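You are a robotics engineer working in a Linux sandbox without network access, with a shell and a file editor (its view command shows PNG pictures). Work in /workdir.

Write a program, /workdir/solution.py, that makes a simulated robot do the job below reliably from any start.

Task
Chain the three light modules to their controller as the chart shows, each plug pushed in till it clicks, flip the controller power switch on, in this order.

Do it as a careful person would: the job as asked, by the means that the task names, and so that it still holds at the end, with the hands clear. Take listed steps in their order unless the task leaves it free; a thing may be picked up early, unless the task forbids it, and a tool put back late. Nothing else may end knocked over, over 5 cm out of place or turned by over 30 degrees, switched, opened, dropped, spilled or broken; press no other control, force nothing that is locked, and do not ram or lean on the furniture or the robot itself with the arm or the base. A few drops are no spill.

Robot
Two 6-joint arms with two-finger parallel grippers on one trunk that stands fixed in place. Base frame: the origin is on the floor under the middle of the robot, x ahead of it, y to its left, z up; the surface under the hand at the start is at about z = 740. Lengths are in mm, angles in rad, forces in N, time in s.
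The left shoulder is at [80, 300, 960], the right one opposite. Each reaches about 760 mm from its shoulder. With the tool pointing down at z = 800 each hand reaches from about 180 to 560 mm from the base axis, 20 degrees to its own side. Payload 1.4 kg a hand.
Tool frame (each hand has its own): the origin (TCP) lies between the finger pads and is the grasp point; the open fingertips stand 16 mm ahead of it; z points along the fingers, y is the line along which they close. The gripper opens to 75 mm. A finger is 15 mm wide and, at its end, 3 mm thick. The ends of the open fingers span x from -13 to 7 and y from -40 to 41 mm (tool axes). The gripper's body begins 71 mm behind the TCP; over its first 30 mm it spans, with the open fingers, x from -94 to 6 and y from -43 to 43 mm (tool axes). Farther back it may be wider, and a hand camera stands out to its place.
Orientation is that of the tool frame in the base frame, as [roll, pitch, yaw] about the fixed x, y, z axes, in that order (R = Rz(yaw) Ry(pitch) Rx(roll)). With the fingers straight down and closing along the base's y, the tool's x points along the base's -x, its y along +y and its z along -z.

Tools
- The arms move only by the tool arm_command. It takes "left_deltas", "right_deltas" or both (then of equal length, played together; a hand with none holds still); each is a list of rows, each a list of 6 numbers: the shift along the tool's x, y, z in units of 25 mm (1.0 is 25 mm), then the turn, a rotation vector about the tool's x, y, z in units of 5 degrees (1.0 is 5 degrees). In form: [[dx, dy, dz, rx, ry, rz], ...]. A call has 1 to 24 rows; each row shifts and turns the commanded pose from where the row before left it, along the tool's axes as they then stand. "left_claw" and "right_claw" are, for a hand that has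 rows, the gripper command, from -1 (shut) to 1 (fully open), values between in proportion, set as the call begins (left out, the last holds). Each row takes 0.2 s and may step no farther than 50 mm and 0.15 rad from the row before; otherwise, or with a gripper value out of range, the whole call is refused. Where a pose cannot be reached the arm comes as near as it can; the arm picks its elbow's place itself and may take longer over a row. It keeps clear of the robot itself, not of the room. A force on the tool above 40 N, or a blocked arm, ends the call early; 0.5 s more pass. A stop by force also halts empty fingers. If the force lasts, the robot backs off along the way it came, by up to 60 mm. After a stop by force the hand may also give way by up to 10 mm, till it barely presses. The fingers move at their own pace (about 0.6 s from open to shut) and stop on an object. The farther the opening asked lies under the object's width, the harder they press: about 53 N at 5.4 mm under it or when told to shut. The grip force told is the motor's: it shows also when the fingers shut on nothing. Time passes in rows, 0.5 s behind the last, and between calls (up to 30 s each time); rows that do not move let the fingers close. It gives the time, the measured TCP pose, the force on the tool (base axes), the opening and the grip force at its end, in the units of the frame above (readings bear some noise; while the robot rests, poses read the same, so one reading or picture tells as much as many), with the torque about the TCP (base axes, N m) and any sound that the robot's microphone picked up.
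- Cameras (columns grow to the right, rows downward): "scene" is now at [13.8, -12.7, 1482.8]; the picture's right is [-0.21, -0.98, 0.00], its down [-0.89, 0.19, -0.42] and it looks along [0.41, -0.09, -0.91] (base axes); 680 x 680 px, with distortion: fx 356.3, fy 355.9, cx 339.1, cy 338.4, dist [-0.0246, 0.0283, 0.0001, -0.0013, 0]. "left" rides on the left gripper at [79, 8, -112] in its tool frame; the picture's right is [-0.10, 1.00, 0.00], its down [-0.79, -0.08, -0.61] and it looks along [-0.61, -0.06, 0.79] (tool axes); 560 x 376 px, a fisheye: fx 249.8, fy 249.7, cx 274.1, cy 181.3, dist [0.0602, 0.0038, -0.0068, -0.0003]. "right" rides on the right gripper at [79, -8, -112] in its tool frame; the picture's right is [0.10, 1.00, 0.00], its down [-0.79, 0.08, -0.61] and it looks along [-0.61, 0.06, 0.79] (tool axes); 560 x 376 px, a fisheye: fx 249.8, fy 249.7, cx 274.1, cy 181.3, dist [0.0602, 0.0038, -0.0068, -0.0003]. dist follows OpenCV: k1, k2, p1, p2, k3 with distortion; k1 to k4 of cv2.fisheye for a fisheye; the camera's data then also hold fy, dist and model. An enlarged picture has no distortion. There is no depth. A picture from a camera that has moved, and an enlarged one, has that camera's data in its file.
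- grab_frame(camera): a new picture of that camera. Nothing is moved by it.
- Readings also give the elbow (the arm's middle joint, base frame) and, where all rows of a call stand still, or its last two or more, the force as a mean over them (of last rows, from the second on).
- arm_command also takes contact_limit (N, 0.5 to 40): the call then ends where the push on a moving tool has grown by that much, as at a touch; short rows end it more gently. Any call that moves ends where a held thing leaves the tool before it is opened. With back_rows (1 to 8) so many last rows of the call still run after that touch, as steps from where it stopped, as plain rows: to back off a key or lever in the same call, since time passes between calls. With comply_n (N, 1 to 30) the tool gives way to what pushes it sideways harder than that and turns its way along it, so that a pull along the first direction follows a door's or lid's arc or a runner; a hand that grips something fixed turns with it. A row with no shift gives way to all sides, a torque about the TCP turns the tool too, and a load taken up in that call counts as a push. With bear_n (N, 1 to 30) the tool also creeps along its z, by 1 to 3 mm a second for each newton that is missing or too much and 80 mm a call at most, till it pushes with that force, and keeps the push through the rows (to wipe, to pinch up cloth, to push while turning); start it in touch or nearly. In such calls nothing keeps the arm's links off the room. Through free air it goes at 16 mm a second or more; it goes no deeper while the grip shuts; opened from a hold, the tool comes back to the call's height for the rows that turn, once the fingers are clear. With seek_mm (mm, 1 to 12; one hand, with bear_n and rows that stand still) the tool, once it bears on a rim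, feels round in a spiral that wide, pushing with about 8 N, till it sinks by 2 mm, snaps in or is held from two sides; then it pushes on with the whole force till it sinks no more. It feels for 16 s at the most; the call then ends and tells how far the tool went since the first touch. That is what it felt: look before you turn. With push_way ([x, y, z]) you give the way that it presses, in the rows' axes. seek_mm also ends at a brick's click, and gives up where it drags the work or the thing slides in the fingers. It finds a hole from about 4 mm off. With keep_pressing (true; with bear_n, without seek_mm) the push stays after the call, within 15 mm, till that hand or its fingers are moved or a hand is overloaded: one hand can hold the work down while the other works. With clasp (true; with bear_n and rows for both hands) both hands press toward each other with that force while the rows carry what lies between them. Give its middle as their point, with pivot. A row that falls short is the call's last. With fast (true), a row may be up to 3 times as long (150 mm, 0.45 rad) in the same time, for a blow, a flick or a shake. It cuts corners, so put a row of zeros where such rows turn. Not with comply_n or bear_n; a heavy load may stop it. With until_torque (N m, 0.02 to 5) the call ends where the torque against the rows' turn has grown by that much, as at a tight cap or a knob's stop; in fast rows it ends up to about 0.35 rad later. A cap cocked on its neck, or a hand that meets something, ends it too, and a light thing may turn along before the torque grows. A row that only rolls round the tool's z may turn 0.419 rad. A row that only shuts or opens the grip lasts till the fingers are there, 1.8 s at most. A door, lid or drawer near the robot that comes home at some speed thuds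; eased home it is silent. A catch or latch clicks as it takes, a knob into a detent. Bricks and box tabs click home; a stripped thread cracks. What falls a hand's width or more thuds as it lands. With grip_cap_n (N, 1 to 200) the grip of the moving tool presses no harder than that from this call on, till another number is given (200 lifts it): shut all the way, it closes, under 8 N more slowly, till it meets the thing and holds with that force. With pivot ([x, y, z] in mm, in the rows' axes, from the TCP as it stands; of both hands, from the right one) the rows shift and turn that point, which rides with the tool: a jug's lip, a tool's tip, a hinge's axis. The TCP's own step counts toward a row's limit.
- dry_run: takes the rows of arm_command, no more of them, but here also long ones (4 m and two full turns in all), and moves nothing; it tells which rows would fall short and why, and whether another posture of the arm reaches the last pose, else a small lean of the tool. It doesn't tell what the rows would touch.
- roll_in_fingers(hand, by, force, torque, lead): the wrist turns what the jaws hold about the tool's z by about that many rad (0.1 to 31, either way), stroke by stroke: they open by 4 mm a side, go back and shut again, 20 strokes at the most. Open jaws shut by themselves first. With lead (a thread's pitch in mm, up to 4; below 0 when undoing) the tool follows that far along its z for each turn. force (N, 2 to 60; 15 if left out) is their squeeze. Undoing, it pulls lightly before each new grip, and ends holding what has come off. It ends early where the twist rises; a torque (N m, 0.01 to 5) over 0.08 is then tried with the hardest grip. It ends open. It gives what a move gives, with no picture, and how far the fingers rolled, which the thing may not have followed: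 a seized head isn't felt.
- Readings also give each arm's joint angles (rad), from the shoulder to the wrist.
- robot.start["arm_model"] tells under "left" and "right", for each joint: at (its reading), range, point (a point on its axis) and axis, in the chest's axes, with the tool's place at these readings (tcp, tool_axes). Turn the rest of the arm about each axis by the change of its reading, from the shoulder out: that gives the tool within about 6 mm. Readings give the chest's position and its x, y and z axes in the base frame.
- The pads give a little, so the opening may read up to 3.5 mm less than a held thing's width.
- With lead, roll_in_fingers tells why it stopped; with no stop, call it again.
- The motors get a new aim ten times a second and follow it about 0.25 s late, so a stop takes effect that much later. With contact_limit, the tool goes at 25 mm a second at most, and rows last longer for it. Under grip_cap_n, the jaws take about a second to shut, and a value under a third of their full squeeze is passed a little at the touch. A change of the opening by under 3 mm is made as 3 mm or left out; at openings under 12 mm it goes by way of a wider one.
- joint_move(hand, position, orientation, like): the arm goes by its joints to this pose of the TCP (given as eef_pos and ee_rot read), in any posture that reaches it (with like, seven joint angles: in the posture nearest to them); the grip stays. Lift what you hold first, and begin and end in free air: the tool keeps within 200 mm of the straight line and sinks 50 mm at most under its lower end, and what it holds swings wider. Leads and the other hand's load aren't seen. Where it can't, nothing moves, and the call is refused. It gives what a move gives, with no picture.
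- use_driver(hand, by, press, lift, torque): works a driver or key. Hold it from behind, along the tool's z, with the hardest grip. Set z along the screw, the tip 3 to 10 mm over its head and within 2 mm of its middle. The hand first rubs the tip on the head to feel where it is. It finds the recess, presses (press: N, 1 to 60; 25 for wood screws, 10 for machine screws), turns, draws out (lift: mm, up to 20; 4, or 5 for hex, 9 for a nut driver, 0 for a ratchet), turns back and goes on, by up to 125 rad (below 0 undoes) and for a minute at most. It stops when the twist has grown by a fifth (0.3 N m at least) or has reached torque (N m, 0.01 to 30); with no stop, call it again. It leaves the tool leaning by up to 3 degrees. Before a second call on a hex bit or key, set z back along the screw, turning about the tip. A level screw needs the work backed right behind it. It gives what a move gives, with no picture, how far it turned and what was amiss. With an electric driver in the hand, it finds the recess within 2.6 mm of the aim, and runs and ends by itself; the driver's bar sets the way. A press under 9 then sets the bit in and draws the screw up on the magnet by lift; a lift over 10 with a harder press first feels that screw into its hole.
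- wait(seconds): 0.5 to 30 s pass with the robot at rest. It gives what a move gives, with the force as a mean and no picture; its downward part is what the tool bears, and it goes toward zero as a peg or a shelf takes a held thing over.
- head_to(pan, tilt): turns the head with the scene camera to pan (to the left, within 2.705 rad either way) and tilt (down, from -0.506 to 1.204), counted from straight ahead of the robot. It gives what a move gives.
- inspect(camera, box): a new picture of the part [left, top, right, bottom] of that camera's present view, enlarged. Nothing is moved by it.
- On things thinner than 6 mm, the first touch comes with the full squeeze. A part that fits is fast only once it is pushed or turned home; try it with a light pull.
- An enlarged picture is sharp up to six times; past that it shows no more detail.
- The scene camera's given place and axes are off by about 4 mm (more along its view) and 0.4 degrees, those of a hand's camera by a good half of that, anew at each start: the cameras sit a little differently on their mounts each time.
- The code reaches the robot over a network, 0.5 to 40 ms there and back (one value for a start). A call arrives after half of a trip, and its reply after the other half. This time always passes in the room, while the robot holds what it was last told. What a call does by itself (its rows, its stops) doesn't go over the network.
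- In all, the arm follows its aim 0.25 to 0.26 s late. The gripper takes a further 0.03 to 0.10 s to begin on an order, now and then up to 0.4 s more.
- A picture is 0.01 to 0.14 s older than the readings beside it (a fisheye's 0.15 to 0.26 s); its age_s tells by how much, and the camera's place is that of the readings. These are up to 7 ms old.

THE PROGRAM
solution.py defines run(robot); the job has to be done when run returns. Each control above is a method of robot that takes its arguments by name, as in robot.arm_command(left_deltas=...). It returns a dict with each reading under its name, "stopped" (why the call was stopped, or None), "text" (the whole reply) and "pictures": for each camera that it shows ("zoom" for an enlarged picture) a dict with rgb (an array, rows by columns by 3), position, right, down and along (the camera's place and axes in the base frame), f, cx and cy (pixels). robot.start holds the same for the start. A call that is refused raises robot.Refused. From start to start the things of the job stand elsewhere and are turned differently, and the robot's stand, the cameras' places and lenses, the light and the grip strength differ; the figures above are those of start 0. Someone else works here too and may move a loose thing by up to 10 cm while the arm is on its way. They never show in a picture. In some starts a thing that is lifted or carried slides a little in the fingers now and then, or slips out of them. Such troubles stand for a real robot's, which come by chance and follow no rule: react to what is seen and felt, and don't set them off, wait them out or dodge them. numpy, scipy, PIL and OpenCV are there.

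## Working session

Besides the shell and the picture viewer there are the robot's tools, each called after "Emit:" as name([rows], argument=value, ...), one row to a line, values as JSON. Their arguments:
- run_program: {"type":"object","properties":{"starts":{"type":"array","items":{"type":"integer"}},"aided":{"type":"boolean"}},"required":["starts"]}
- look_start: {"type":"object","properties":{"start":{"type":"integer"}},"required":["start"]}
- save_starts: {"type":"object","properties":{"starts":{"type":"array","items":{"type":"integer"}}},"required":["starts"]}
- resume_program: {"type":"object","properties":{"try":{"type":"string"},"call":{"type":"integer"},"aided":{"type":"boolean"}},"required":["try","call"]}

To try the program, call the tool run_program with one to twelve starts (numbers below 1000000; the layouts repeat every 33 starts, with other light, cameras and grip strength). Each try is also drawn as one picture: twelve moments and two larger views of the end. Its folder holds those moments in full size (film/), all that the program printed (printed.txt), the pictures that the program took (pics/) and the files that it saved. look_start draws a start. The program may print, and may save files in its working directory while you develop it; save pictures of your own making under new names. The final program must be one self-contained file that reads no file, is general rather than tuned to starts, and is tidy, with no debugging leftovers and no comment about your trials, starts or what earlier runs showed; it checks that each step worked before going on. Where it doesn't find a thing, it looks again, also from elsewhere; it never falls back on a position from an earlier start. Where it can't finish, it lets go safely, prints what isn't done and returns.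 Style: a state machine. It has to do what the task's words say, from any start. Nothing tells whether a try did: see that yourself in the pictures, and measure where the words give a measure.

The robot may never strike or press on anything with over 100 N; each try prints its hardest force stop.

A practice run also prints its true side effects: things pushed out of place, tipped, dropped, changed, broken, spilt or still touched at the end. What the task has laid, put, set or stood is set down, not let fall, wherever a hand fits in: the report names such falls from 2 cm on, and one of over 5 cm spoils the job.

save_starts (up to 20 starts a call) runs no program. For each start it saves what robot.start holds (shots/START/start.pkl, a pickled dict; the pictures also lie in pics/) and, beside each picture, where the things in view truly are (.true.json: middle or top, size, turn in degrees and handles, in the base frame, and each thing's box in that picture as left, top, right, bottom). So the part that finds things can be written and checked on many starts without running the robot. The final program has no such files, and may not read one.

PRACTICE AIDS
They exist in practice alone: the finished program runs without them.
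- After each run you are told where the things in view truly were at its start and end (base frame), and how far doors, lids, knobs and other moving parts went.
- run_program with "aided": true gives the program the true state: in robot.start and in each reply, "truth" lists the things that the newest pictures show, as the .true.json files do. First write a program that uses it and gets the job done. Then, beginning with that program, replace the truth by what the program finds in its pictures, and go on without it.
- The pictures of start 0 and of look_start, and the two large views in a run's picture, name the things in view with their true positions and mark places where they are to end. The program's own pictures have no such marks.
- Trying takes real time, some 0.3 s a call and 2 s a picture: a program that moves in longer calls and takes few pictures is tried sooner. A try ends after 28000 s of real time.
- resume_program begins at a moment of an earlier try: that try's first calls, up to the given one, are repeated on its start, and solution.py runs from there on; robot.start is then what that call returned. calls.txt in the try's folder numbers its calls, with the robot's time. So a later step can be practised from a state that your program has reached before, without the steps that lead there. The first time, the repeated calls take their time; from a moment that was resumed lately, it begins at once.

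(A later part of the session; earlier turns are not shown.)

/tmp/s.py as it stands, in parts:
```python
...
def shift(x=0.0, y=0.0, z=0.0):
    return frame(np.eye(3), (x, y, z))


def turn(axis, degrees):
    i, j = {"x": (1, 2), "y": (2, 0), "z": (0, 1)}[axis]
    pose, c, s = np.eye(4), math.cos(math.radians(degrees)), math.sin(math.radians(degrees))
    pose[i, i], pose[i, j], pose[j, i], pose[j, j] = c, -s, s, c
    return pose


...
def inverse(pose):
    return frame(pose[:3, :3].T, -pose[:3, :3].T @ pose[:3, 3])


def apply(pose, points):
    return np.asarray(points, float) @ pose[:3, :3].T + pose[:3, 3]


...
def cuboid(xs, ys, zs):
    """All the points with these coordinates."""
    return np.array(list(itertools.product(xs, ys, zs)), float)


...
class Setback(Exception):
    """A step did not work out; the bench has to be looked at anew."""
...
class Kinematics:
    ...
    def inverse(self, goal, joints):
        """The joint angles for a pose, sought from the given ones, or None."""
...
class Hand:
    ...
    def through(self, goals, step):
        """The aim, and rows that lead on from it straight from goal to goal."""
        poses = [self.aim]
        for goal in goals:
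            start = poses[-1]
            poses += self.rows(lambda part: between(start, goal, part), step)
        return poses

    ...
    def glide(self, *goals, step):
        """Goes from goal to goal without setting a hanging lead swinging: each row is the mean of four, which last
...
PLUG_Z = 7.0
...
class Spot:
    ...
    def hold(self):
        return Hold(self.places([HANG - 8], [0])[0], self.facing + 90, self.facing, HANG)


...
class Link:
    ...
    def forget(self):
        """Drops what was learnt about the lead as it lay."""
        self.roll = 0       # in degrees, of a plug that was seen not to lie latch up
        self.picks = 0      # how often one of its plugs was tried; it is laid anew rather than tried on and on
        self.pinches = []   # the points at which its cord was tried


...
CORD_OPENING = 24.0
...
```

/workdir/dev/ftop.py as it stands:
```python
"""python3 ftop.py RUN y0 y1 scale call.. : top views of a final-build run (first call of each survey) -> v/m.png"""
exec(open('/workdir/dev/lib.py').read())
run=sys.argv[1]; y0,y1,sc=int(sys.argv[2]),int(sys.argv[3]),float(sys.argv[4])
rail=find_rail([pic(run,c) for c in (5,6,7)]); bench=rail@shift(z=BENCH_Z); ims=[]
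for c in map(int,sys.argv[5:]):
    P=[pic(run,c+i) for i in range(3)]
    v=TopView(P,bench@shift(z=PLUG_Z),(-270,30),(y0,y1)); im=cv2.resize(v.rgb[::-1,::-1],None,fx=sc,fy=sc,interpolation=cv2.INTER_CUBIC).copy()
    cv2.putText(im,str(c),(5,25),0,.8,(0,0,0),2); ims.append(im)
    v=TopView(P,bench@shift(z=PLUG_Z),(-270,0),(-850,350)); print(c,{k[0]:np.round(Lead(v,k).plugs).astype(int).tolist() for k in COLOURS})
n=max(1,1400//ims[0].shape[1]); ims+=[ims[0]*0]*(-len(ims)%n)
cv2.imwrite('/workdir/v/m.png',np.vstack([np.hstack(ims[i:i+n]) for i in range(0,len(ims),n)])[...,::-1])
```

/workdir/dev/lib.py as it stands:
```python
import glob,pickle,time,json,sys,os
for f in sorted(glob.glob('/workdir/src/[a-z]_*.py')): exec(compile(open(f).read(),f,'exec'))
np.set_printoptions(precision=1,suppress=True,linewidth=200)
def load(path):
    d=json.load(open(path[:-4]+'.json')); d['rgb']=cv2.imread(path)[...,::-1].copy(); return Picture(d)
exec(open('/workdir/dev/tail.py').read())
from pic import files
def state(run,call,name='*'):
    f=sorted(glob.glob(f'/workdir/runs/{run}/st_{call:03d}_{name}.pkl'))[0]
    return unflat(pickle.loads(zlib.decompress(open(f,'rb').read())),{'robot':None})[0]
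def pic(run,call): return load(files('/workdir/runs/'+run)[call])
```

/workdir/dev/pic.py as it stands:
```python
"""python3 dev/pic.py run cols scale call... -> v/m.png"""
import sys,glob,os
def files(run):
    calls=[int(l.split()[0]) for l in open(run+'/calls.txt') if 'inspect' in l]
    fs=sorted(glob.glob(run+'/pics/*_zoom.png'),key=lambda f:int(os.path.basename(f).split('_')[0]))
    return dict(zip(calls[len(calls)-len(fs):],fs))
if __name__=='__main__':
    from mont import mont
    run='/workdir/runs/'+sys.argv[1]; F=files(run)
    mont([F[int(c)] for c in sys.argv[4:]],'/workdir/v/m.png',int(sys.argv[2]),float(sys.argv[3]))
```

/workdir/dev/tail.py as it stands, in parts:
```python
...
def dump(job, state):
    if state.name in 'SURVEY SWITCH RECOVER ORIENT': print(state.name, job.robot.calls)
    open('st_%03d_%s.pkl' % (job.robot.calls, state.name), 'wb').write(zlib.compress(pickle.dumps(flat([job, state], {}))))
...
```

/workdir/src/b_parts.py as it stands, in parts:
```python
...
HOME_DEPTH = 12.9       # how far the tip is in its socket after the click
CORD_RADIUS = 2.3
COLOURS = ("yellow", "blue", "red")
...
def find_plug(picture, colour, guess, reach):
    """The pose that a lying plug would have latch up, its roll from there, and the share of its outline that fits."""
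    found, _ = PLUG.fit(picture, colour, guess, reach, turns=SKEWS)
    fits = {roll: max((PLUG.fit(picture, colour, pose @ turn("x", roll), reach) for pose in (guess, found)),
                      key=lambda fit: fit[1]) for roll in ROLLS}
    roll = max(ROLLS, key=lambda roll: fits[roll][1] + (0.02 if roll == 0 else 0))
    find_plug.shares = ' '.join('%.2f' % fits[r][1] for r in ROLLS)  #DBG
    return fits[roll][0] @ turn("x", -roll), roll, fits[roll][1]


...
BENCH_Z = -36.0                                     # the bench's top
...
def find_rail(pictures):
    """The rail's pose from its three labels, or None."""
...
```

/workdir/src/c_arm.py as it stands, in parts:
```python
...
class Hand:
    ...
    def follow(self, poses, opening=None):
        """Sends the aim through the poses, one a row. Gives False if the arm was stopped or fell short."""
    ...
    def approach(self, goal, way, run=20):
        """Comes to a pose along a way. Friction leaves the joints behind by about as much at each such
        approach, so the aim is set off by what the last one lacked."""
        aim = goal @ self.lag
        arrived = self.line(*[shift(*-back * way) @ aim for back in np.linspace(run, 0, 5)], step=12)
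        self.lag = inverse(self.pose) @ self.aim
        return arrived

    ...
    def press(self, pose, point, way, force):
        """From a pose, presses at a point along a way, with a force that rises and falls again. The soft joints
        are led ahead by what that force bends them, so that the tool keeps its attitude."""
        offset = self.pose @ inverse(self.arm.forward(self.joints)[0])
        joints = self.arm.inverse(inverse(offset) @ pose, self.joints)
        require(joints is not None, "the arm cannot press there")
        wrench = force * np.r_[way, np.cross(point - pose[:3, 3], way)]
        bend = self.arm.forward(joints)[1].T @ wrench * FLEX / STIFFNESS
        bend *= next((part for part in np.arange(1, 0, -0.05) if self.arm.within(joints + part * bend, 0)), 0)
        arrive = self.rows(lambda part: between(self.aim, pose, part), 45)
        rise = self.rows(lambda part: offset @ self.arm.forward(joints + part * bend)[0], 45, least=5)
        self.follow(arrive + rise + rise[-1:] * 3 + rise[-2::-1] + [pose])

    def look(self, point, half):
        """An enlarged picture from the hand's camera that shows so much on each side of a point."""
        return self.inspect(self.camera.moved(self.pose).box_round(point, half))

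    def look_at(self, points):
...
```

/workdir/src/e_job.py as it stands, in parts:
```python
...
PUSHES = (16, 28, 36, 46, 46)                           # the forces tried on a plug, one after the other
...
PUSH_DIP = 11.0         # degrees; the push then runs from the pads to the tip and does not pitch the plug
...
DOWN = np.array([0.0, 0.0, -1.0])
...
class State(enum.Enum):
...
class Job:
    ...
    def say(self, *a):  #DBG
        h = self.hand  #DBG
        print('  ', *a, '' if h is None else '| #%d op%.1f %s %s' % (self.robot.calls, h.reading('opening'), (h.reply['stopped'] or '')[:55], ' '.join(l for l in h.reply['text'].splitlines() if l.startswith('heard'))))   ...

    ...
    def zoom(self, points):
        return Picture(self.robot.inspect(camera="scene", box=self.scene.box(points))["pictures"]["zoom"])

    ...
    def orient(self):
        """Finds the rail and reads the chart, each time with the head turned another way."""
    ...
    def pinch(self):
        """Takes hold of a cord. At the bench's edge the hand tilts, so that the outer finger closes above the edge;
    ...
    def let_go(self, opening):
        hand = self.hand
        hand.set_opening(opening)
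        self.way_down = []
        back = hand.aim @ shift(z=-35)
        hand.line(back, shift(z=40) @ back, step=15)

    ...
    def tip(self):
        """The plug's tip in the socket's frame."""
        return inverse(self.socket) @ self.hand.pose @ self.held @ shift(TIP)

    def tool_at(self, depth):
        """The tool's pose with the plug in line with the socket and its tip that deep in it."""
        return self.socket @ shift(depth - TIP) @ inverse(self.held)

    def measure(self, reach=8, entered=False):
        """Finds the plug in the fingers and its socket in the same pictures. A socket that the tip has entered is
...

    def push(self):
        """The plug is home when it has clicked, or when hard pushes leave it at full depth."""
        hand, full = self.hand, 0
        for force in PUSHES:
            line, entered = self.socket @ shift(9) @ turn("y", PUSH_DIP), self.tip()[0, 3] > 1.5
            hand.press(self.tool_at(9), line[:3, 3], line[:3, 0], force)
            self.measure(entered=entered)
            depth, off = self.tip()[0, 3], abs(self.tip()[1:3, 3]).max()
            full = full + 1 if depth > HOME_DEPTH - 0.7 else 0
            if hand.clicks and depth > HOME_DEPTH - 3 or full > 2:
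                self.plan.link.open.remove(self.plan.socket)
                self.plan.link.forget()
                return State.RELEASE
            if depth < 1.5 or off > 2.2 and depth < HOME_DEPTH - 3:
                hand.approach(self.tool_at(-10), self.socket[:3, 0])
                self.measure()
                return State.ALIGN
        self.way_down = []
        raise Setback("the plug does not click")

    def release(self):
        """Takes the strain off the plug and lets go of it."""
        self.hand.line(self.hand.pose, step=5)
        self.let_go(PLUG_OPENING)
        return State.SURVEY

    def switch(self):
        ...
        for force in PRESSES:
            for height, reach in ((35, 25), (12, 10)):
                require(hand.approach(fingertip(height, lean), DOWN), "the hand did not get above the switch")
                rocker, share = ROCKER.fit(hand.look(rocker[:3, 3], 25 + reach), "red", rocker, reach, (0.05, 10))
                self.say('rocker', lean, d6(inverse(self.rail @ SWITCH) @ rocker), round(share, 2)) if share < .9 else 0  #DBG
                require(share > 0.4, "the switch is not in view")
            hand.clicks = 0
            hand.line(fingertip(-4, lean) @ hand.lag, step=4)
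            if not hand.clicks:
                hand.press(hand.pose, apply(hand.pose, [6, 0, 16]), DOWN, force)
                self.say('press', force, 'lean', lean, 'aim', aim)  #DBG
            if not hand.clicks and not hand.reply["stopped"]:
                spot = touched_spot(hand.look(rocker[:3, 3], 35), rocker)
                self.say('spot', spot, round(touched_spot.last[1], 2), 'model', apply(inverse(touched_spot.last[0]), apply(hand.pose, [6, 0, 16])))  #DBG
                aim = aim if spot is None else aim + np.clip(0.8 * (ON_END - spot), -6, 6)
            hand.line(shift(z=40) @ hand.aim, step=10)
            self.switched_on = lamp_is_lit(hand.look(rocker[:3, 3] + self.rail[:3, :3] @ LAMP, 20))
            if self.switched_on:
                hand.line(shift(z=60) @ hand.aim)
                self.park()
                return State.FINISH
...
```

```bash
cd /workdir/dev && sed -n '/#1[01][0-9] /p;/#12[0-9] /p;/#13[0-9] /p;/:/p' ../runs/044_start335/printed.txt | cut -c1-200 | head -20; echo; grep -E "#(19[0-9]|20[0-9]|21[0-2]) " ../runs/040_start241/printed.txt | cut -c1-200; echo; python3 fm.py 057_start384 right blue -315 268 293 | head -30
```

```text
   tip [-27.4   4.3   5.1   0.8  -2.6   0.2] 0.99 0.93 H [-7.  -1.  10.9  0.3 -0.5] | #101 op15.0  
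   tip [-11.1  -0.3  -0.5  -0.5  -0.   -0.1] 0.99 0.90 H  | #104 op15.0  
   tip [-3.6 -0.1 -0.3  0.2 -0.  -0. ] 1.00 0.89 H  | #107 op15.0  
   tip [ 2.6  0.2  0.  -0.3  0.3  0.6] 1.00 0.88 H  | #110 op15.0  
   tip [6.6 0.  0.  0.1 1.4 0.7] 0.98 0.83 H [ 5.5 -1.  17.   0.9 -3.4] | #113 op15.0  
   tip [ 7.  -0.   0.  -0.4  0.7  0.8] 0.97 0.84 H [ 5.2 -1.2 17.   1.  -3.5] | #116 op15.0  
   tip [ 4.9 -0.3  0.1  0.8  2.5  0.9] 1.00 0.81 H  | #119 op15.0 stopped in row 10 (right hand): the arm was blocked (ha 
   tip [ 4.9 -0.3  0.1  0.8  2.5  0.9] 1.00 0.81 H  | #119 op15.0 stopped in row 10 (right hand): the arm was blocked (ha 
   tip [ 3.7 -0.2  0.1  0.9  2.   0.8] 0.99 0.82 H  | #122 op15.0 stopped in row 10 (right hand): the force on the tool p 
   tip [ 3.7 -0.2  0.1  0.9  2.   0.8] 0.99 0.82 H  | #122 op15.0 stopped in row 10 (right hand): the force on the tool p 
   tip [4.2 0.  0.4 0.9 1.1 0.5] 0.99 0.82 H  | #125 op15.0 stopped in row 9 (right hand): the arm was blocked (han 
   tip [4.2 0.  0.4 0.9 1.1 0.5] 0.99 0.82 H  | #125 op15.0 stopped in row 9 (right hand): the arm was blocked (han 
push: the plug does not click
   tip [ 2.2 -0.7  0.  -0.3  1.7  0.4] 0.99 0.79 H  | #157 op15.0 stopped in row 9 (right hand): the arm was blocked; the 
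   tip [ 9.7 -0.   0.3  1.1 -0.7  0.8] 0.99 0.84 H [-8.4 -1.1 11.3  1.2 -0.1] | #160 op15.0 stopped in row 10 (right hand): the arm was blocked; th 
   tip [13.2 -0.2  0.1  1.8  0.3  0.5] 1.00 0.83 H [-8.4 -1.1 11.1  0.9 -0.7] | #163 op15.0 stopped in row 10 (right hand): the arm was blocked; th heard: snap
   tip [12.  -0.2 -0.   0.3 -0.5 -0.1] 1.00 0.93 H [-8.4 -1.9 11.9 -0.2 -0.2] | #217 op15.0  heard: snap
   tip [ 5.5 -0.2  0.3 -0.4 -0.3  0. ] 1.00 0.84 H [-9.8 -1.1 10.   0.1 -0.4] | #282 op15.0 stopped in row 9 (right hand): the arm was blocked; the 
   tip [12.9 -0.2  0.2  1.1 -0.7  0.5] 1.00 0.87 H [-9.3 -1.2 10.1  0.4 -1. ] | #285 op15.0 stopped in row 9 (right hand): the arm was blocked; the heard: snap
   tip [ 8.6 -0.1  0.1 -0.9 -1.1 -0. ] 1.00 0.86 H [-9.4 -1.1  8.7  0.2  0.1] | #343 op15.0 stopped in row 10 (right hand): the arm was blocked; th 

   tip [ 3.2  0.4  0.  -0.2  0.3  0.3] 0.99 0.86 H  | #190 op15.0  
   tip [ 9.4  0.1 -0.  -0.3 -0.5 -0.2] 0.99 0.87 H [-4.9 -1.7  9.9 -0.2 -0.3] | #193 op15.0  
   tip [11.6  0.5  0.  -0.1 -1.  -0. ] 0.97 0.86 H [-5.1 -1.4 10.1 -0.3 -0.4] | #196 op15.0  
   tip [11.3  0.4  0.2 -0.2 -1.2 -0.3] 0.99 0.86 H [-5.3 -1.1 10.4 -0.2 -0.5] | #199 op15.0 stopped in row 10 (right hand): the arm was blocked (ha 
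   tip [ 7.9  0.2  0.4  0.4 -0.8  0.1] 0.97 0.85 H [-5.3 -1.7 10.5 -0.1 -1. ] | #202 op15.0 stopped in row 10 (right hand): the arm was blocked (ha 
   tip [10.   0.3  0.8  0.6 -0.6  0.6] 0.99 0.82 H [-5.2 -1.6 10.3 -0.2 -1.2] | #205 op15.0 stopped in row 10 (right hand): the arm was blocked (ha 

269 dt 3.2 tip [-10.2 -90.8 -18.1  -0.8  13.    1. ] 0.00 0.63 H [-6.8  1.4 17.8 -0.  -0. ]
272 dt 2.1 tip [ -9.9 -91.9 -18.5  -0.4  13.2   0.2] 0.00 0.59 H [-3.8  2.9 24.8 -0.  -0. ]
275 dt 1.6 tip [ -8.1 -94.4 -24.2  -0.5  13.8   0. ] 0.00 0.58 H [-0.6  4.9 31.4  0.   0. ]
278 dt 3.3 tip [ -2.  -95.5 -27.1  -1.2   7.7   0.2] 0.13 0.54 H [ 5.2  5.4 36.7  1.   4.4]
281 dt 2.4 tip [ -7.2 -96.6 -32.2  -1.    7.7   0.2] 0.00 0.53 H [ 9.4  6.6 42.6  1.   4.4]
284 dt 2.4 tip [-13.5 -98.3 -36.6  -1.    8.1   0.2] 0.00 0.52 H [13.7  8.3 47.9  1.   4.4]
287 dt 2.3 tip [ -14.8 -103.7  -39.5   -1.1    7.1    0.2] 0.00 0.52 H [16.4 14.  51.   1.   4.4]
290 dt 2.4 tip [ -18.1 -111.2  -39.    -1.1    8.7    0.2] 0.00 0.53 H [17.3 21.  51.4  1.   4.4]
```

View /workdir/v/m.png

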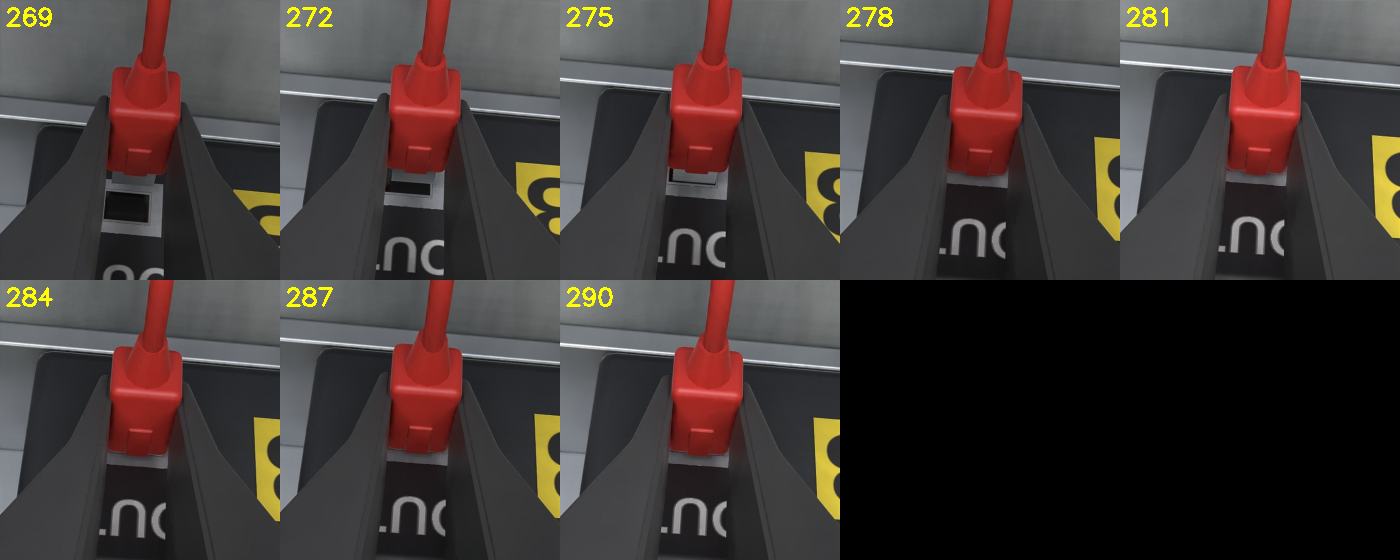

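```bash
cd /workdir/dev && python3 fm.py 057_start384 right red -405 268 293; python3 fm.py 057_start384 right red -405 310 322; grep -E "#(20[5-9]|21[0-9]|22[0-9]|23[0-9]) |: " ../runs/040_start241/printed.txt | cut -c1-190 | sed -n 1,16p
```

```text
269 dt 3.2 tip [-9.   0.5 -5.8 -0.3 -0.2  1.1] 0.99 0.63 H [-3.1  0.4 12.7 -0.4 13.1]
272 dt 2.1 tip [-4.2  0.9 -0.1 -0.1  0.1  0.3] 0.99 0.63 H [-3.1  0.3 12.7 -0.3 13.1]
275 dt 1.6 tip [ 2.6  0.4 -0.3 -0.2  0.7  0.1] 0.97 0.63 H [-3.1  0.3 12.8 -0.3 13.1]
278 dt 3.3 tip [11.6  0.4 -0.1 -0.  -1.   0.2] 0.98 0.61 H [-3.   0.3 12.6 -0.2 13. ]
281 dt 2.4 tip [11.3  0.5 -0.   0.2 -0.8  0.1] 0.99 0.62 H [-3.1  0.3 12.6 -0.2 13. ]
284 dt 2.4 tip [10.2  0.6  0.2  0.2 -0.5  0.1] 0.99 0.58 H [-3.   0.3 12.6 -0.2 13. ]
287 dt 2.3 tip [11.4  1.2  0.1  0.  -1.5  0.2] 0.98 0.59 H [-3.1  0.3 12.7 -0.1 12.9]
290 dt 2.4 tip [10.2  0.5  0.   0.   0.1  0.1] 0.99 0.60 H [-3.2  0.3 12.7 -0.1 13. ]
315 dt 1.4 tip [10.  -0.   0.  -0.   0.7 -1. ] 0.99 0.63 H [-7.6  0.2 11.4 -0.1 -0.4]
318 dt 4.4 tip [13.2 -0.   0.   0.1 -0.7  0.2] 1.00 0.61 H [-7.7  0.3 11.4 -0.1 -0.4]
   tip [13.   0.1  0.2  0.2 -0.8 -0.5] 0.96 0.87 H [-7.9 -1.6 10.  -0.4 -0.1] | #89 op15.0  heard: snap
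   tip [13.3  0.1  0.1  0.6 -0.9 -0.5] 0.99 0.85 H [-6.7 -1.6  9.8 -0.1 -0.1] | #123 op15.0  heard: snap
   tip [11.3  0.4  0.2 -0.2 -1.2 -0.3] 0.99 0.86 H [-5.3 -1.1 10.4 -0.2 -0.5] | #199 op15.0 stopped in row 10 (right hand): the arm was blocked (ha 
   tip [ 7.9  0.2  0.4  0.4 -0.8  0.1] 0.97 0.85 H [-5.3 -1.7 10.5 -0.1 -1. ] | #202 op15.0 stopped in row 10 (right hand): the arm was blocked (ha 
   tip [10.   0.3  0.8  0.6 -0.6  0.6] 0.99 0.82 H [-5.2 -1.6 10.3 -0.2 -1.2] | #205 op15.0 stopped in row 10 (right hand): the arm was blocked (ha 
push: the plug does not click
   plug [14.2  8.9 15.3 -1.4 -2.4  1.8] 0.99 0.91 0.50 0.61 | #221 op34.0  
   miss [ 4.6 -1.4  0.2] 0.99 | #223 op34.0  
   miss [-0.4  0.4 -0.1] 0.98 | #225 op34.0  
   tip [ 8.7  0.1  0.  -0.5  1.6  0.2] 1.00 0.82 H [-9.7 -1.5  9.5  0.1  0. ] | #228 op15.0  
   tip [13.4 -0.   0.1 -0.4 -0.8  0.1] 0.99 0.87 H [-10.2  -1.5   9.7   0.1   0.2] | #231 op15.0  heard: snap
   tip [12.2 -0.   0.  -0.4 -0.6 -0.4] 0.99 0.85 H [-10.1  -1.3   9.7  -0.   -0.1] | #267 op15.0 stopped in row 10 (right hand): the arm was blocked; th heard: snap
   tip [13.7  0.   0.   0.  -1.2 -0.2] 0.99 0.93 H [-8.6  0.8  8.4  0.2  0.5] | #333 op15.0  heard: snap
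   tip [13.2  0.5 -0.1 -0.5 -0.2 -0.3] 0.97 0.78 H [-8.   0.7  9.7  0.2 -0.4] | #370 op15.0  heard: snap
   press 10 | #385 op0.0  heard: click
```

```bash
cd /workdir && python3 - <<'EOF'
p='src/e_job.py'; s=open(p).read()
old=s[s.index('    def push(self):'):s.index('    def release(self):')]
new='''    def push(self):
        """The plug is home when it has clicked, or when hard pushes leave it at full depth. One that has slid back
        in the fingers, so that these meet the housing first, has to be taken anew."""
        hand, full = self.hand, 0
        for force in PUSHES:
            line, entered = self.socket @ shift(9) @ turn("y", PUSH_DIP), self.tip()[0, 3] > 1.5
            stop = hand.press(self.tool_at(9), line[:3, 3], line[:3, 0], force)
            self.measure(entered=entered)
            print('     STOP', stop[:80]) if stop else 0  #DBG
            depth, off = self.tip()[0, 3], abs(self.tip()[1:3, 3]).max()
            full = full + 1 if depth > HOME_DEPTH - 0.7 else 0
            if hand.clicks and depth > HOME_DEPTH - 3 or full > 2:
                self.plan.link.open.remove(self.plan.socket)
                self.plan.link.forget()
                return State.RELEASE
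            if "hand on something" in stop:
                break
            if depth < 1.5 or off > 2.2 and depth < HOME_DEPTH - 3:
                hand.approach(self.tool_at(-10), self.socket[:3, 0])
                self.measure()
                return State.ALIGN
        if depth > HOLDING_DEPTH:
            self.way_down = []
        raise Setback("the plug does not click")

'''
s=s.replace(old,new)
s=s.replace('''            if not hand.clicks:
                hand.press(hand.pose, apply(hand.pose, [6, 0, 16]), DOWN, force)
                self.say('press', force, 'lean', lean, 'aim', aim)  #DBG
            if not hand.clicks and not hand.reply["stopped"]:
''','''            stop = "" if hand.clicks else hand.press(hand.pose, apply(hand.pose, [6, 0, 16]), DOWN, force)
            self.say('press', force, 'lean', lean, 'aim', aim, stop[:70])  #DBG
            if not hand.clicks and not stop:
''')
open(p,'w').write(s)
p='src/c_arm.py'; s=open(p).read()
s=s.replace('''        are led ahead by what that force bends them, so that the tool keeps its attitude."""''','''        are led ahead by what that force bends them, so that the tool keeps its attitude. Gives what stopped it."""''')
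s=s.replace('''        self.follow(arrive + rise + rise[-1:] * 3 + rise[-2::-1] + [pose])
''','''        self.follow(arrive + rise + rise[-1:] * 3 + rise[-2::-1] + [pose])
        stop = self.reply["stopped"] or ""
        if stop:
            self.follow([self.aim])     # the arm may still be backing off
        return stop
''')
open(p,'w').write(s)
p='src/b_parts.py'; s=open(p).read()
s=s.replace('''CORD_RADIUS = 2.3''','''HOLDING_DEPTH = 4.5     # from which it stays there when it is let go
CORD_RADIUS = 2.3''')
open(p,'w').write(s)
EOF
cd dev; python3 - <<'EOF'
L=[l.split()[-1] for l in open('/workdir/runs/057_start376/calls.txt')]
s=''.join({'inspect':'i','arm_command':'a','head_to':'H'}.get(x,'g') for x in L)
import re
print([m.end()-2 for m in re.finditer('i{3,}',s)])
EOF
```

```text
[9, 31, 54, 105, 142, 164, 184, 204, 234, 254, 274, 294, 310, 332, 348, 370, 386, 408, 424, 446, 494, 528, 550, 590, 624]
```

```bash
cd /workdir/dev && python3 ftop.py 057_start376 -790 290 0.64 9 31 54 142 164 184 204 234 254 274 294 332 370 408 446 528
```

```text
9 {'y': [[-153, -152, 52], [-103, -201, 68]], 'b': [[-88, -429, -84], [-189, -429, -80]], 'r': [[-43, -39, 104], [-139, -66, 106]]}
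31 {'y': [[-153, -152, 52], [-103, -201, 68]], 'b': [[-88, -429, -84], [-189, -429, -80]], 'r': [[-75, -517, 10], [-56, -582, 24]]}
54 {'y': [[-96, 29, 22], [-56, -87, 16]], 'b': [[-164, -432, 0]], 'r': [[-75, -517, 10], [-56, -582, 24]]}
142 {'y': [], 'b': [[-164, -432, 0]], 'r': [[-75, -517, 10], [-56, -582, 24]]}
164 {'y': [], 'b': [[-166, -432, 0]], 'r': [[-77, -517, 10], [-58, -582, 24]]}
184 {'y': [], 'b': [[-150, -457, 6]], 'r': [[-77, -517, 10], [-58, -582, 24]]}
204 {'y': [], 'b': [[-115, -473, 2]], 'r': [[-77, -517, 10], [-58, -582, 24]]}
234 {'y': [], 'b': [[-102, -477, -2]], 'r': [[-77, -518, 12], [-58, -582, 24]]}
254 {'y': [], 'b': [[-23, -412, 68]], 'r': [[-77, -518, 10], [-58, -582, 24]]}
274 {'y': [], 'b': [[-155, -348, 84], [-63, -361, 100]], 'r': [[-75, -532, -4], [-58, -582, 24]]}
294 {'y': [], 'b': [[-56, -246, -6], [-66, -319, 22]], 'r': [[-76, -555, -28], [-58, -587, 22]]}
332 {'y': [], 'b': [[-52, -244, -6], [-62, -317, 22]], 'r': [[-55, -420, -10], [-66, -515, -4]]}
370 {'y': [], 'b': [[-54, -245, -6], [-64, -318, 22]], 'r': [[-75, -423, 16], [-64, -516, 10]]}
408 {'y': [], 'b': [[-56, -246, -6], [-66, -319, 22]], 'r': [[-69, -415, -4], [-76, -523, -6]]}
446 {'y': [], 'b': [[-52, -244, -6], [-62, -317, 22]], 'r': [[-52, -430, -4], [-76, -539, -18]]}
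528 {'y': [], 'b': [[-52, -244, -6], [-62, -317, 22]], 'r': []}
```

View /workdir/v/m.png

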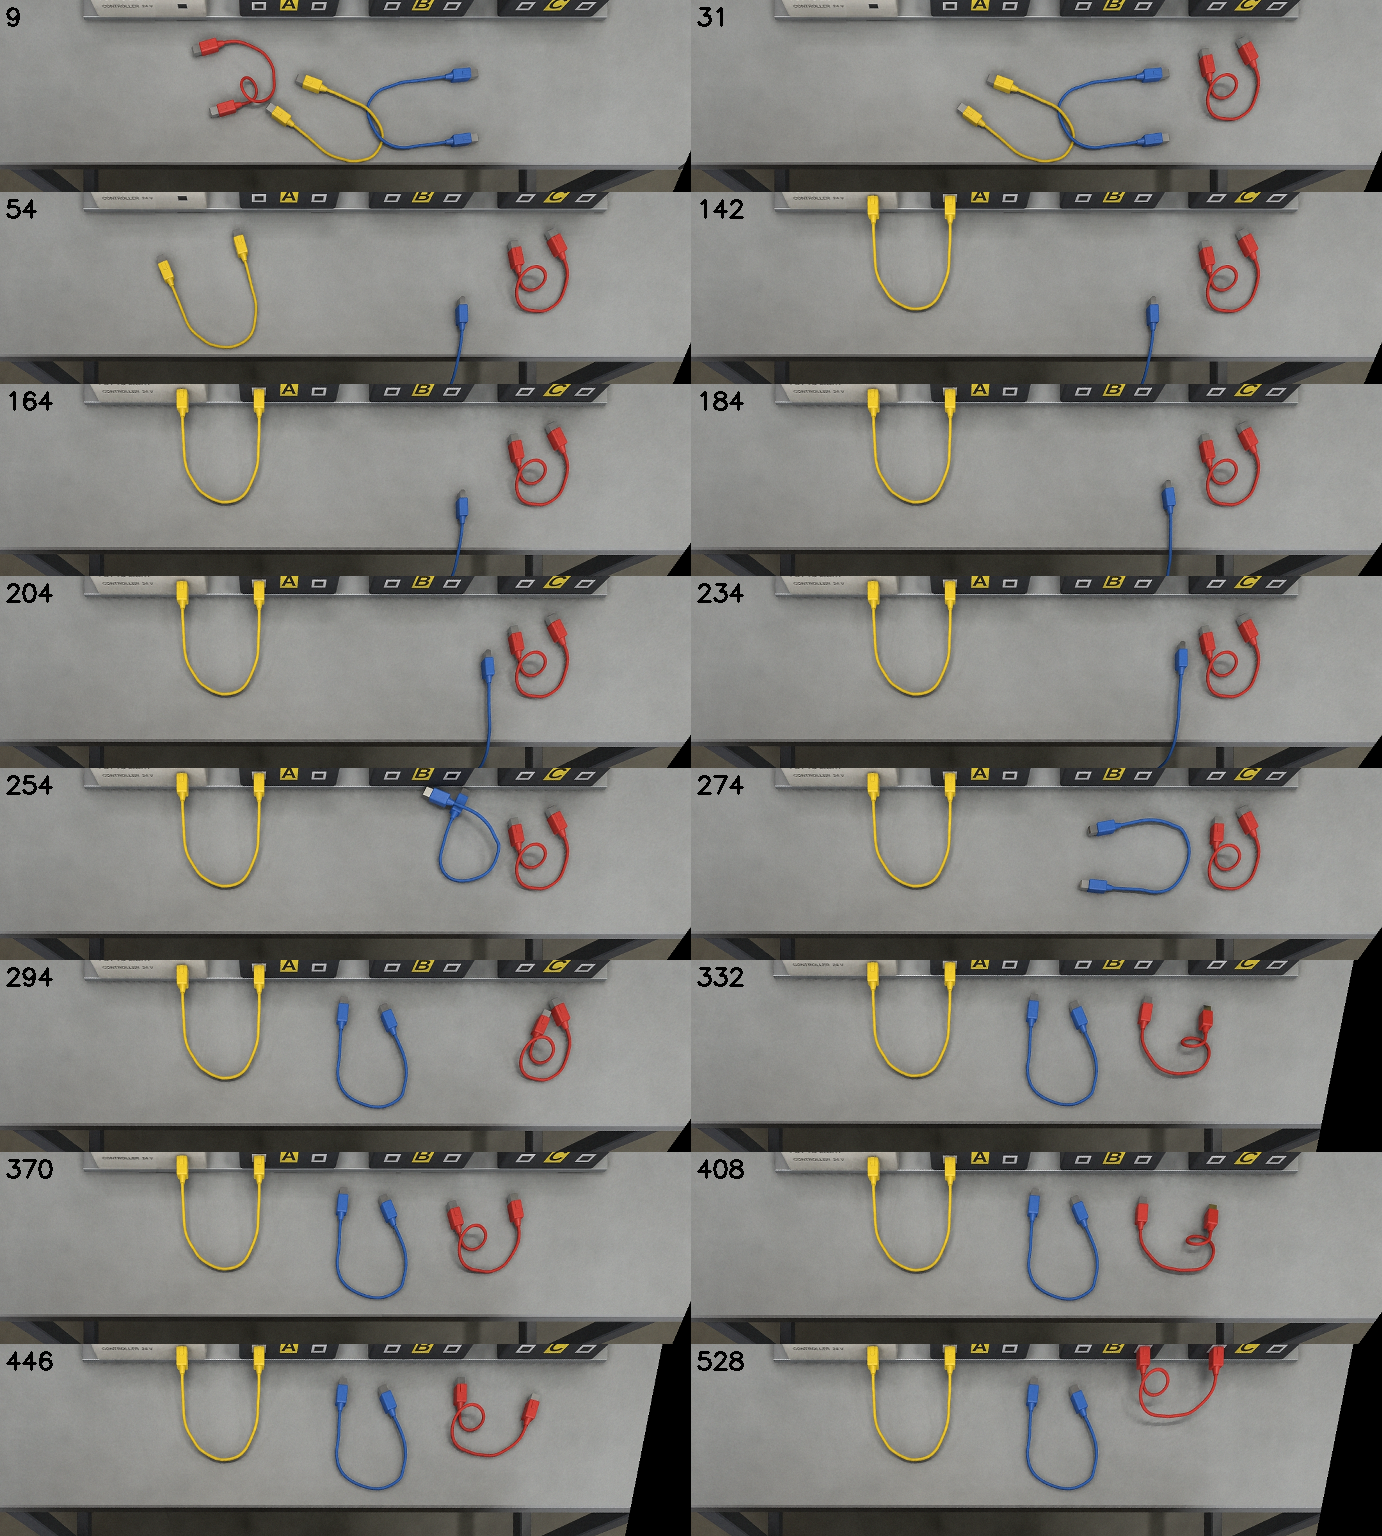

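```bash
cd /workdir/dev && python3 - <<'EOF'
L=[l.split()[-1] for l in open('/workdir/runs/057_start376/calls.txt')]
s=''.join({'inspect':'i','arm_command':'a','head_to':'H'}.get(x,'g') for x in L)
for a,b in ((144,160),(296,306),(334,344),(372,382),(410,420),(448,466)): print([i for i in range(a+1,b) if s[i-1]=='i'])
EOF
python3 pic.py 057_start376 6 0.4 149 153 155 299 301 337 339 375 377 413 415 451 453 457 459 461 2>&1 | tail -1
```

```text
[147, 149, 153, 155]
[299, 301]
[337, 339]
[375, 377]
[413, 415]
[451, 453, 457, 459, 461, 463]
```

View /workdir/v/m.png

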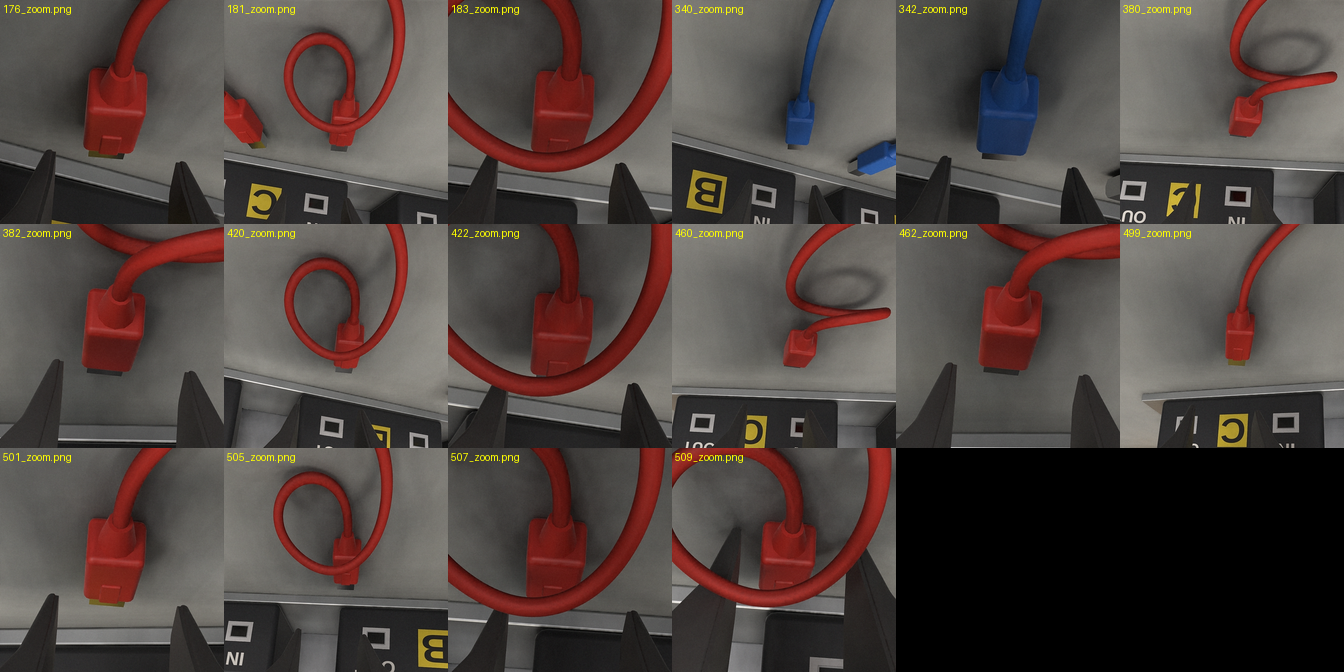

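```bash
cd /workdir/dev && cat > s4.py <<'EOF'
exec(open('/workdir/dev/lib.py').read())
run='057_start376'
rail=find_rail([pic(run,c) for c in (5,6,7)]); bench=rail@shift(z=BENCH_Z)
for col,(x,y,hd),cs in (('red',(-58,-582,24),(147,149)),('red',(-75,-517,10),(153,155)),('blue',(-56,-246,-6),(299,301)),('red',(-66,-515,-4),(337,339)),('red',(-75,-423,16),(375,377)),('red',(-76,-523,-6),(413,415)),('red',(-52,-430,-4),(457,459))):
    plug=bench@shift(x,y,PLUG_Z)@turn('z',hd)@shift(3)
    for c,r in zip(cs,(42,12)):
        plug,roll,share=find_plug(pic(run,c),col,plug,r)
        print(c,d6(inverse(bench)@plug),roll,find_plug.shares)
EOF
python3 s4.py; cd ../runs; python3 - <<'EOF'
import glob,re,numpy as np
D=[]
for f in glob.glob('0[3-5]*/printed.txt'):
    for l in open(f):
        m=re.search(r'plug \[.*\] (\d\.\d\d) (\d\.\d\d) (\d\.\d\d) (\d\.\d\d)',l)
        if m: D.append((float(m[1]),float(m[2]),float(m[3]),float(m[4]),f[:12]))
d=np.array([x[:4] for x in D]); print(len(d))
diff=np.round(d[:,1]-d[:,0],2); ok=d[:,:2].max(1)>.7
print(dict(zip(*[v.tolist() for v in np.unique(diff[ok],return_counts=True)])))
print([x for x in D if x[1]-x[0]>-0.025 and max(x[:2])>.7])
EOF
```

```text
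147 [ -50.2 -573.2    8.5    0.4   -1.8   28.8] 0 1.00 0.94 0.65 0.78
149 [ -51.4 -573.7    9.5    0.4   -1.8   28.7] 0 0.98 0.91 0.45 0.64
153 [ -69.5 -508.7    6.7    1.1   -1.5   13.9] 0 0.84 0.78 0.49 0.51
155 [ -71.  -509.3    8.     0.7    0.1   14. ] 180 0.78 0.80 0.46 0.57
299 [ -57.  -233.6    8.4    0.6    0.2   -3. ] 180 0.70 0.76 0.61 0.61
301 [ -49.8 -241.2    7.1    0.6    0.2   -3. ] 0 0.00 0.00 0.00 0.00
337 [ -65.6 -506.2    9.6    1.3   14.8   -6.7] 180 0.91 1.00 0.72 0.62
339 [ -66.3 -506.3    8.5    2.6   15.2   -6.8] 180 0.90 0.99 0.61 0.77
375 [ -71.4 -412.1    6.5    1.3   -1.    18.1] 0 0.81 0.75 0.41 0.53
377 [ -72.6 -412.9    7.3    1.    -0.3   18.1] 180 0.78 0.81 0.51 0.65
413 [ -71.8 -514.5   10.2    1.5   14.9   -8.3] 180 0.90 1.00 0.69 0.62
415 [ -72.3 -514.5    8.6    2.8   15.2   -8.4] 180 0.91 1.00 0.58 0.78
457 [ -49.6 -422.9    5.3    1.1    0.1    1.8] 0 0.84 0.76 0.45 0.51
459 [ -49.9 -424.4    5.9    0.9    3.1    1.5] 0 0.70 0.72 0.48 0.53
419
{-0.09: 9, -0.08: 122, -0.07: 159, -0.06: 82, -0.05: 20, -0.04: 1, -0.03: 2, 0.08: 4, 0.09: 4}
[(0.88, 0.96, 0.6, 0.66, '042_start285'), (0.86, 0.94, 0.65, 0.61, '041_start237'), (0.9, 0.99, 0.54, 0.78, '041_start239'), (0.9, 0.98, 0.62, 0.74, '056_start341'), (0.89, 0.98, 0.64, 0.57, '039_start219'), (0.87, 0.96, 0.51, 0.52, '033_start138'), (0.9, 0.98, 0.61, 0.75, '055_start341'), (0.9, 0.99, 0.53, 0.64, '041_start231')]
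```

```bash
cd /workdir && sed -i 's/fits\[roll\]\[1\] + (0.02 if roll == 0 else 0)/fits[roll][1] + (0.05 if roll == 0 else 0)/' src/b_parts.py && grep -n "0.05 if roll" src/b_parts.py && cat > dev/x61.py <<'EOF'
def experiment(job):
    self=job
    st=job.orient()
    while True:
        if st is State.PINCH and job.plan.link.colour!='red': break
        st=getattr(job,st.name.lower())()
    dump(job, st)
    job.pinch()
    hand, carry = job.hand, job.plan
    ims=[]
    box=apply(job.bench, cuboid((-300,0),(carry.hold.point[1]-300,carry.hold.point[1]+260),(0,100)))
    def snap(): ims.append(job.zoom(box).rgb)
    snap()
    poses=hand.through(carry.lift,15)[1:]
    print([apply(inverse(job.bench),apply(p,[0,0,16])).round().tolist() for p in carry.lift+carry.transit])
    for i in range(0,len(poses),3):
        hand.follow(poses[i:i+3]); snap()
    for p in carry.transit[1::2]:
        hand.line(p,step=20); snap()
    ims=[cv2.resize(i,(380,380),interpolation=cv2.INTER_AREA) for i in ims]; ims+=[ims[0]*0]*(-len(ims)%4)
    cv2.imwrite('seq.png',np.vstack([np.hstack(ims[i:i+4]) for i in range(0,len(ims),4)])[...,::-1])
    hand.glide(*carry.lay,step=14); job.let_go(CORD_OPENING)
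EOF
./mk exp dev/x61.py
```

```text
107:    roll = max(ROLLS, key=lambda roll: fits[roll][1] + (0.05 if roll == 0 else 0))
1638 solution.py
```

Emit:
run_program(starts=[376], aided=true)

```text
start 376: the program ran to its end; ended at 95 s after 71 calls; force stops 0; side effects: none; picture: runs/061_start376/film.png
truly, at the start (base frame, mm): yellow patch lead middle [329.0, -143.0, 744.0]; yellow plug middle [353.0, -39.0, 747.0], turned -36.0 degrees; yellow plug middle [403.0, -87.0, 747.0], turned -21.0 degrees; blue patch lead middle [358.0, -229.0, 744.0]; blue plug middle [417.0, -321.0, 747.0], turned -175.0 degrees; blue plug middle [315.0, -322.0, 747.0], turned -173.0 degrees; red patch lead middle [413.0, 2.0, 749.0]; red plug middle [364.0, 47.0, 747.0], turned 16.0 degrees; red plug middle [460.0, 74.0, 747.0], turned 16.0 degrees; controller power switch middle [555.0, 170.0, 819.0], turned to -7.0 degrees (shut -7.0, open 7.0)
truly, at the end (base frame, mm): yellow patch lead middle [345.0, 53.0, 743.0]; yellow plug middle [412.0, 136.0, 747.0], turned -69.0 degrees; yellow plug middle [453.0, 36.0, 747.0], turned -69.0 degrees; blue patch lead middle [406.0, -261.0, 747.0]; blue plug middle [446.0, -328.0, 747.0], turned 52.0 degrees; blue plug middle [411.0, -354.0, 748.0], turned -16.0 degrees; red patch lead middle [381.0, -442.0, 749.0]; red plug middle [432.0, -403.0, 747.0], turned -83.0 degrees; red plug middle [449.0, -486.0, 747.0], turned -72.0 degrees; controller power switch middle [555.0, 170.0, 819.0], turned to -7.0 degrees (shut -7.0, open 7.0)
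truly, parts that move: controller power switch turns from -7 (shut) to 7 (open) degrees: -7 at the start, -7 to -7 on the way, -7 at the end
```

```bash
cd /workdir && grep -v '^ *$' runs/061_start376/printed.txt | cut -c1-250
```

```text
   [('y', [[-153, -152, 52], [-103, -200, 68]]), ('b', [[-88, -429, -84], [-189, -429, -80]]), ('r', [[-43, -39, 104], [-139, -66, 106]])] []
   red right at [ -92.2 -138. ] draw 0 facing 90 hang 148 lean 10 bank 25 cost 45 -> [ -17. -545.] 0
   cord [-3.  9.] 1.0 down [ 0.9 -0.9 -2.5] tilt 0.00 | #19 op3.0  
   cord gap 0.7 | #21 op3.0  
   cord gap 0.8 | #26 op3.0  
   [('y', [[-153, -151, 52], [-103, -201, 68]]), ('b', [[-88, -429, -84], [-189, -429, -80]]), ('r', [[-75, -514, 8], [-58, -597, 16]])] []
   yellow right at [-218.7 -284.6] draw -107 facing 21 hang 204 lean 0 bank 45 cost 46 -> [-17.  -57.5] 0
   cord [-9.  8.] 0.95 down [ 2.2 -3.1  0.7] tilt 0.08 | #42 op3.2  
   cord gap 0.9 | #44 op3.2  
[[-219.0, -285.0, 30.0], [-140.0, -392.0, 70.0], [-140.0, -392.0, 246.0], [-128.0, -336.0, 246.0], [-116.0, -280.0, 246.0], [-103.0, -225.0, 246.0], [-91.0, -169.0, 246.0], [-79.0, -113.0, 246.0], [-67.0, -57.0, 246.0]]
```

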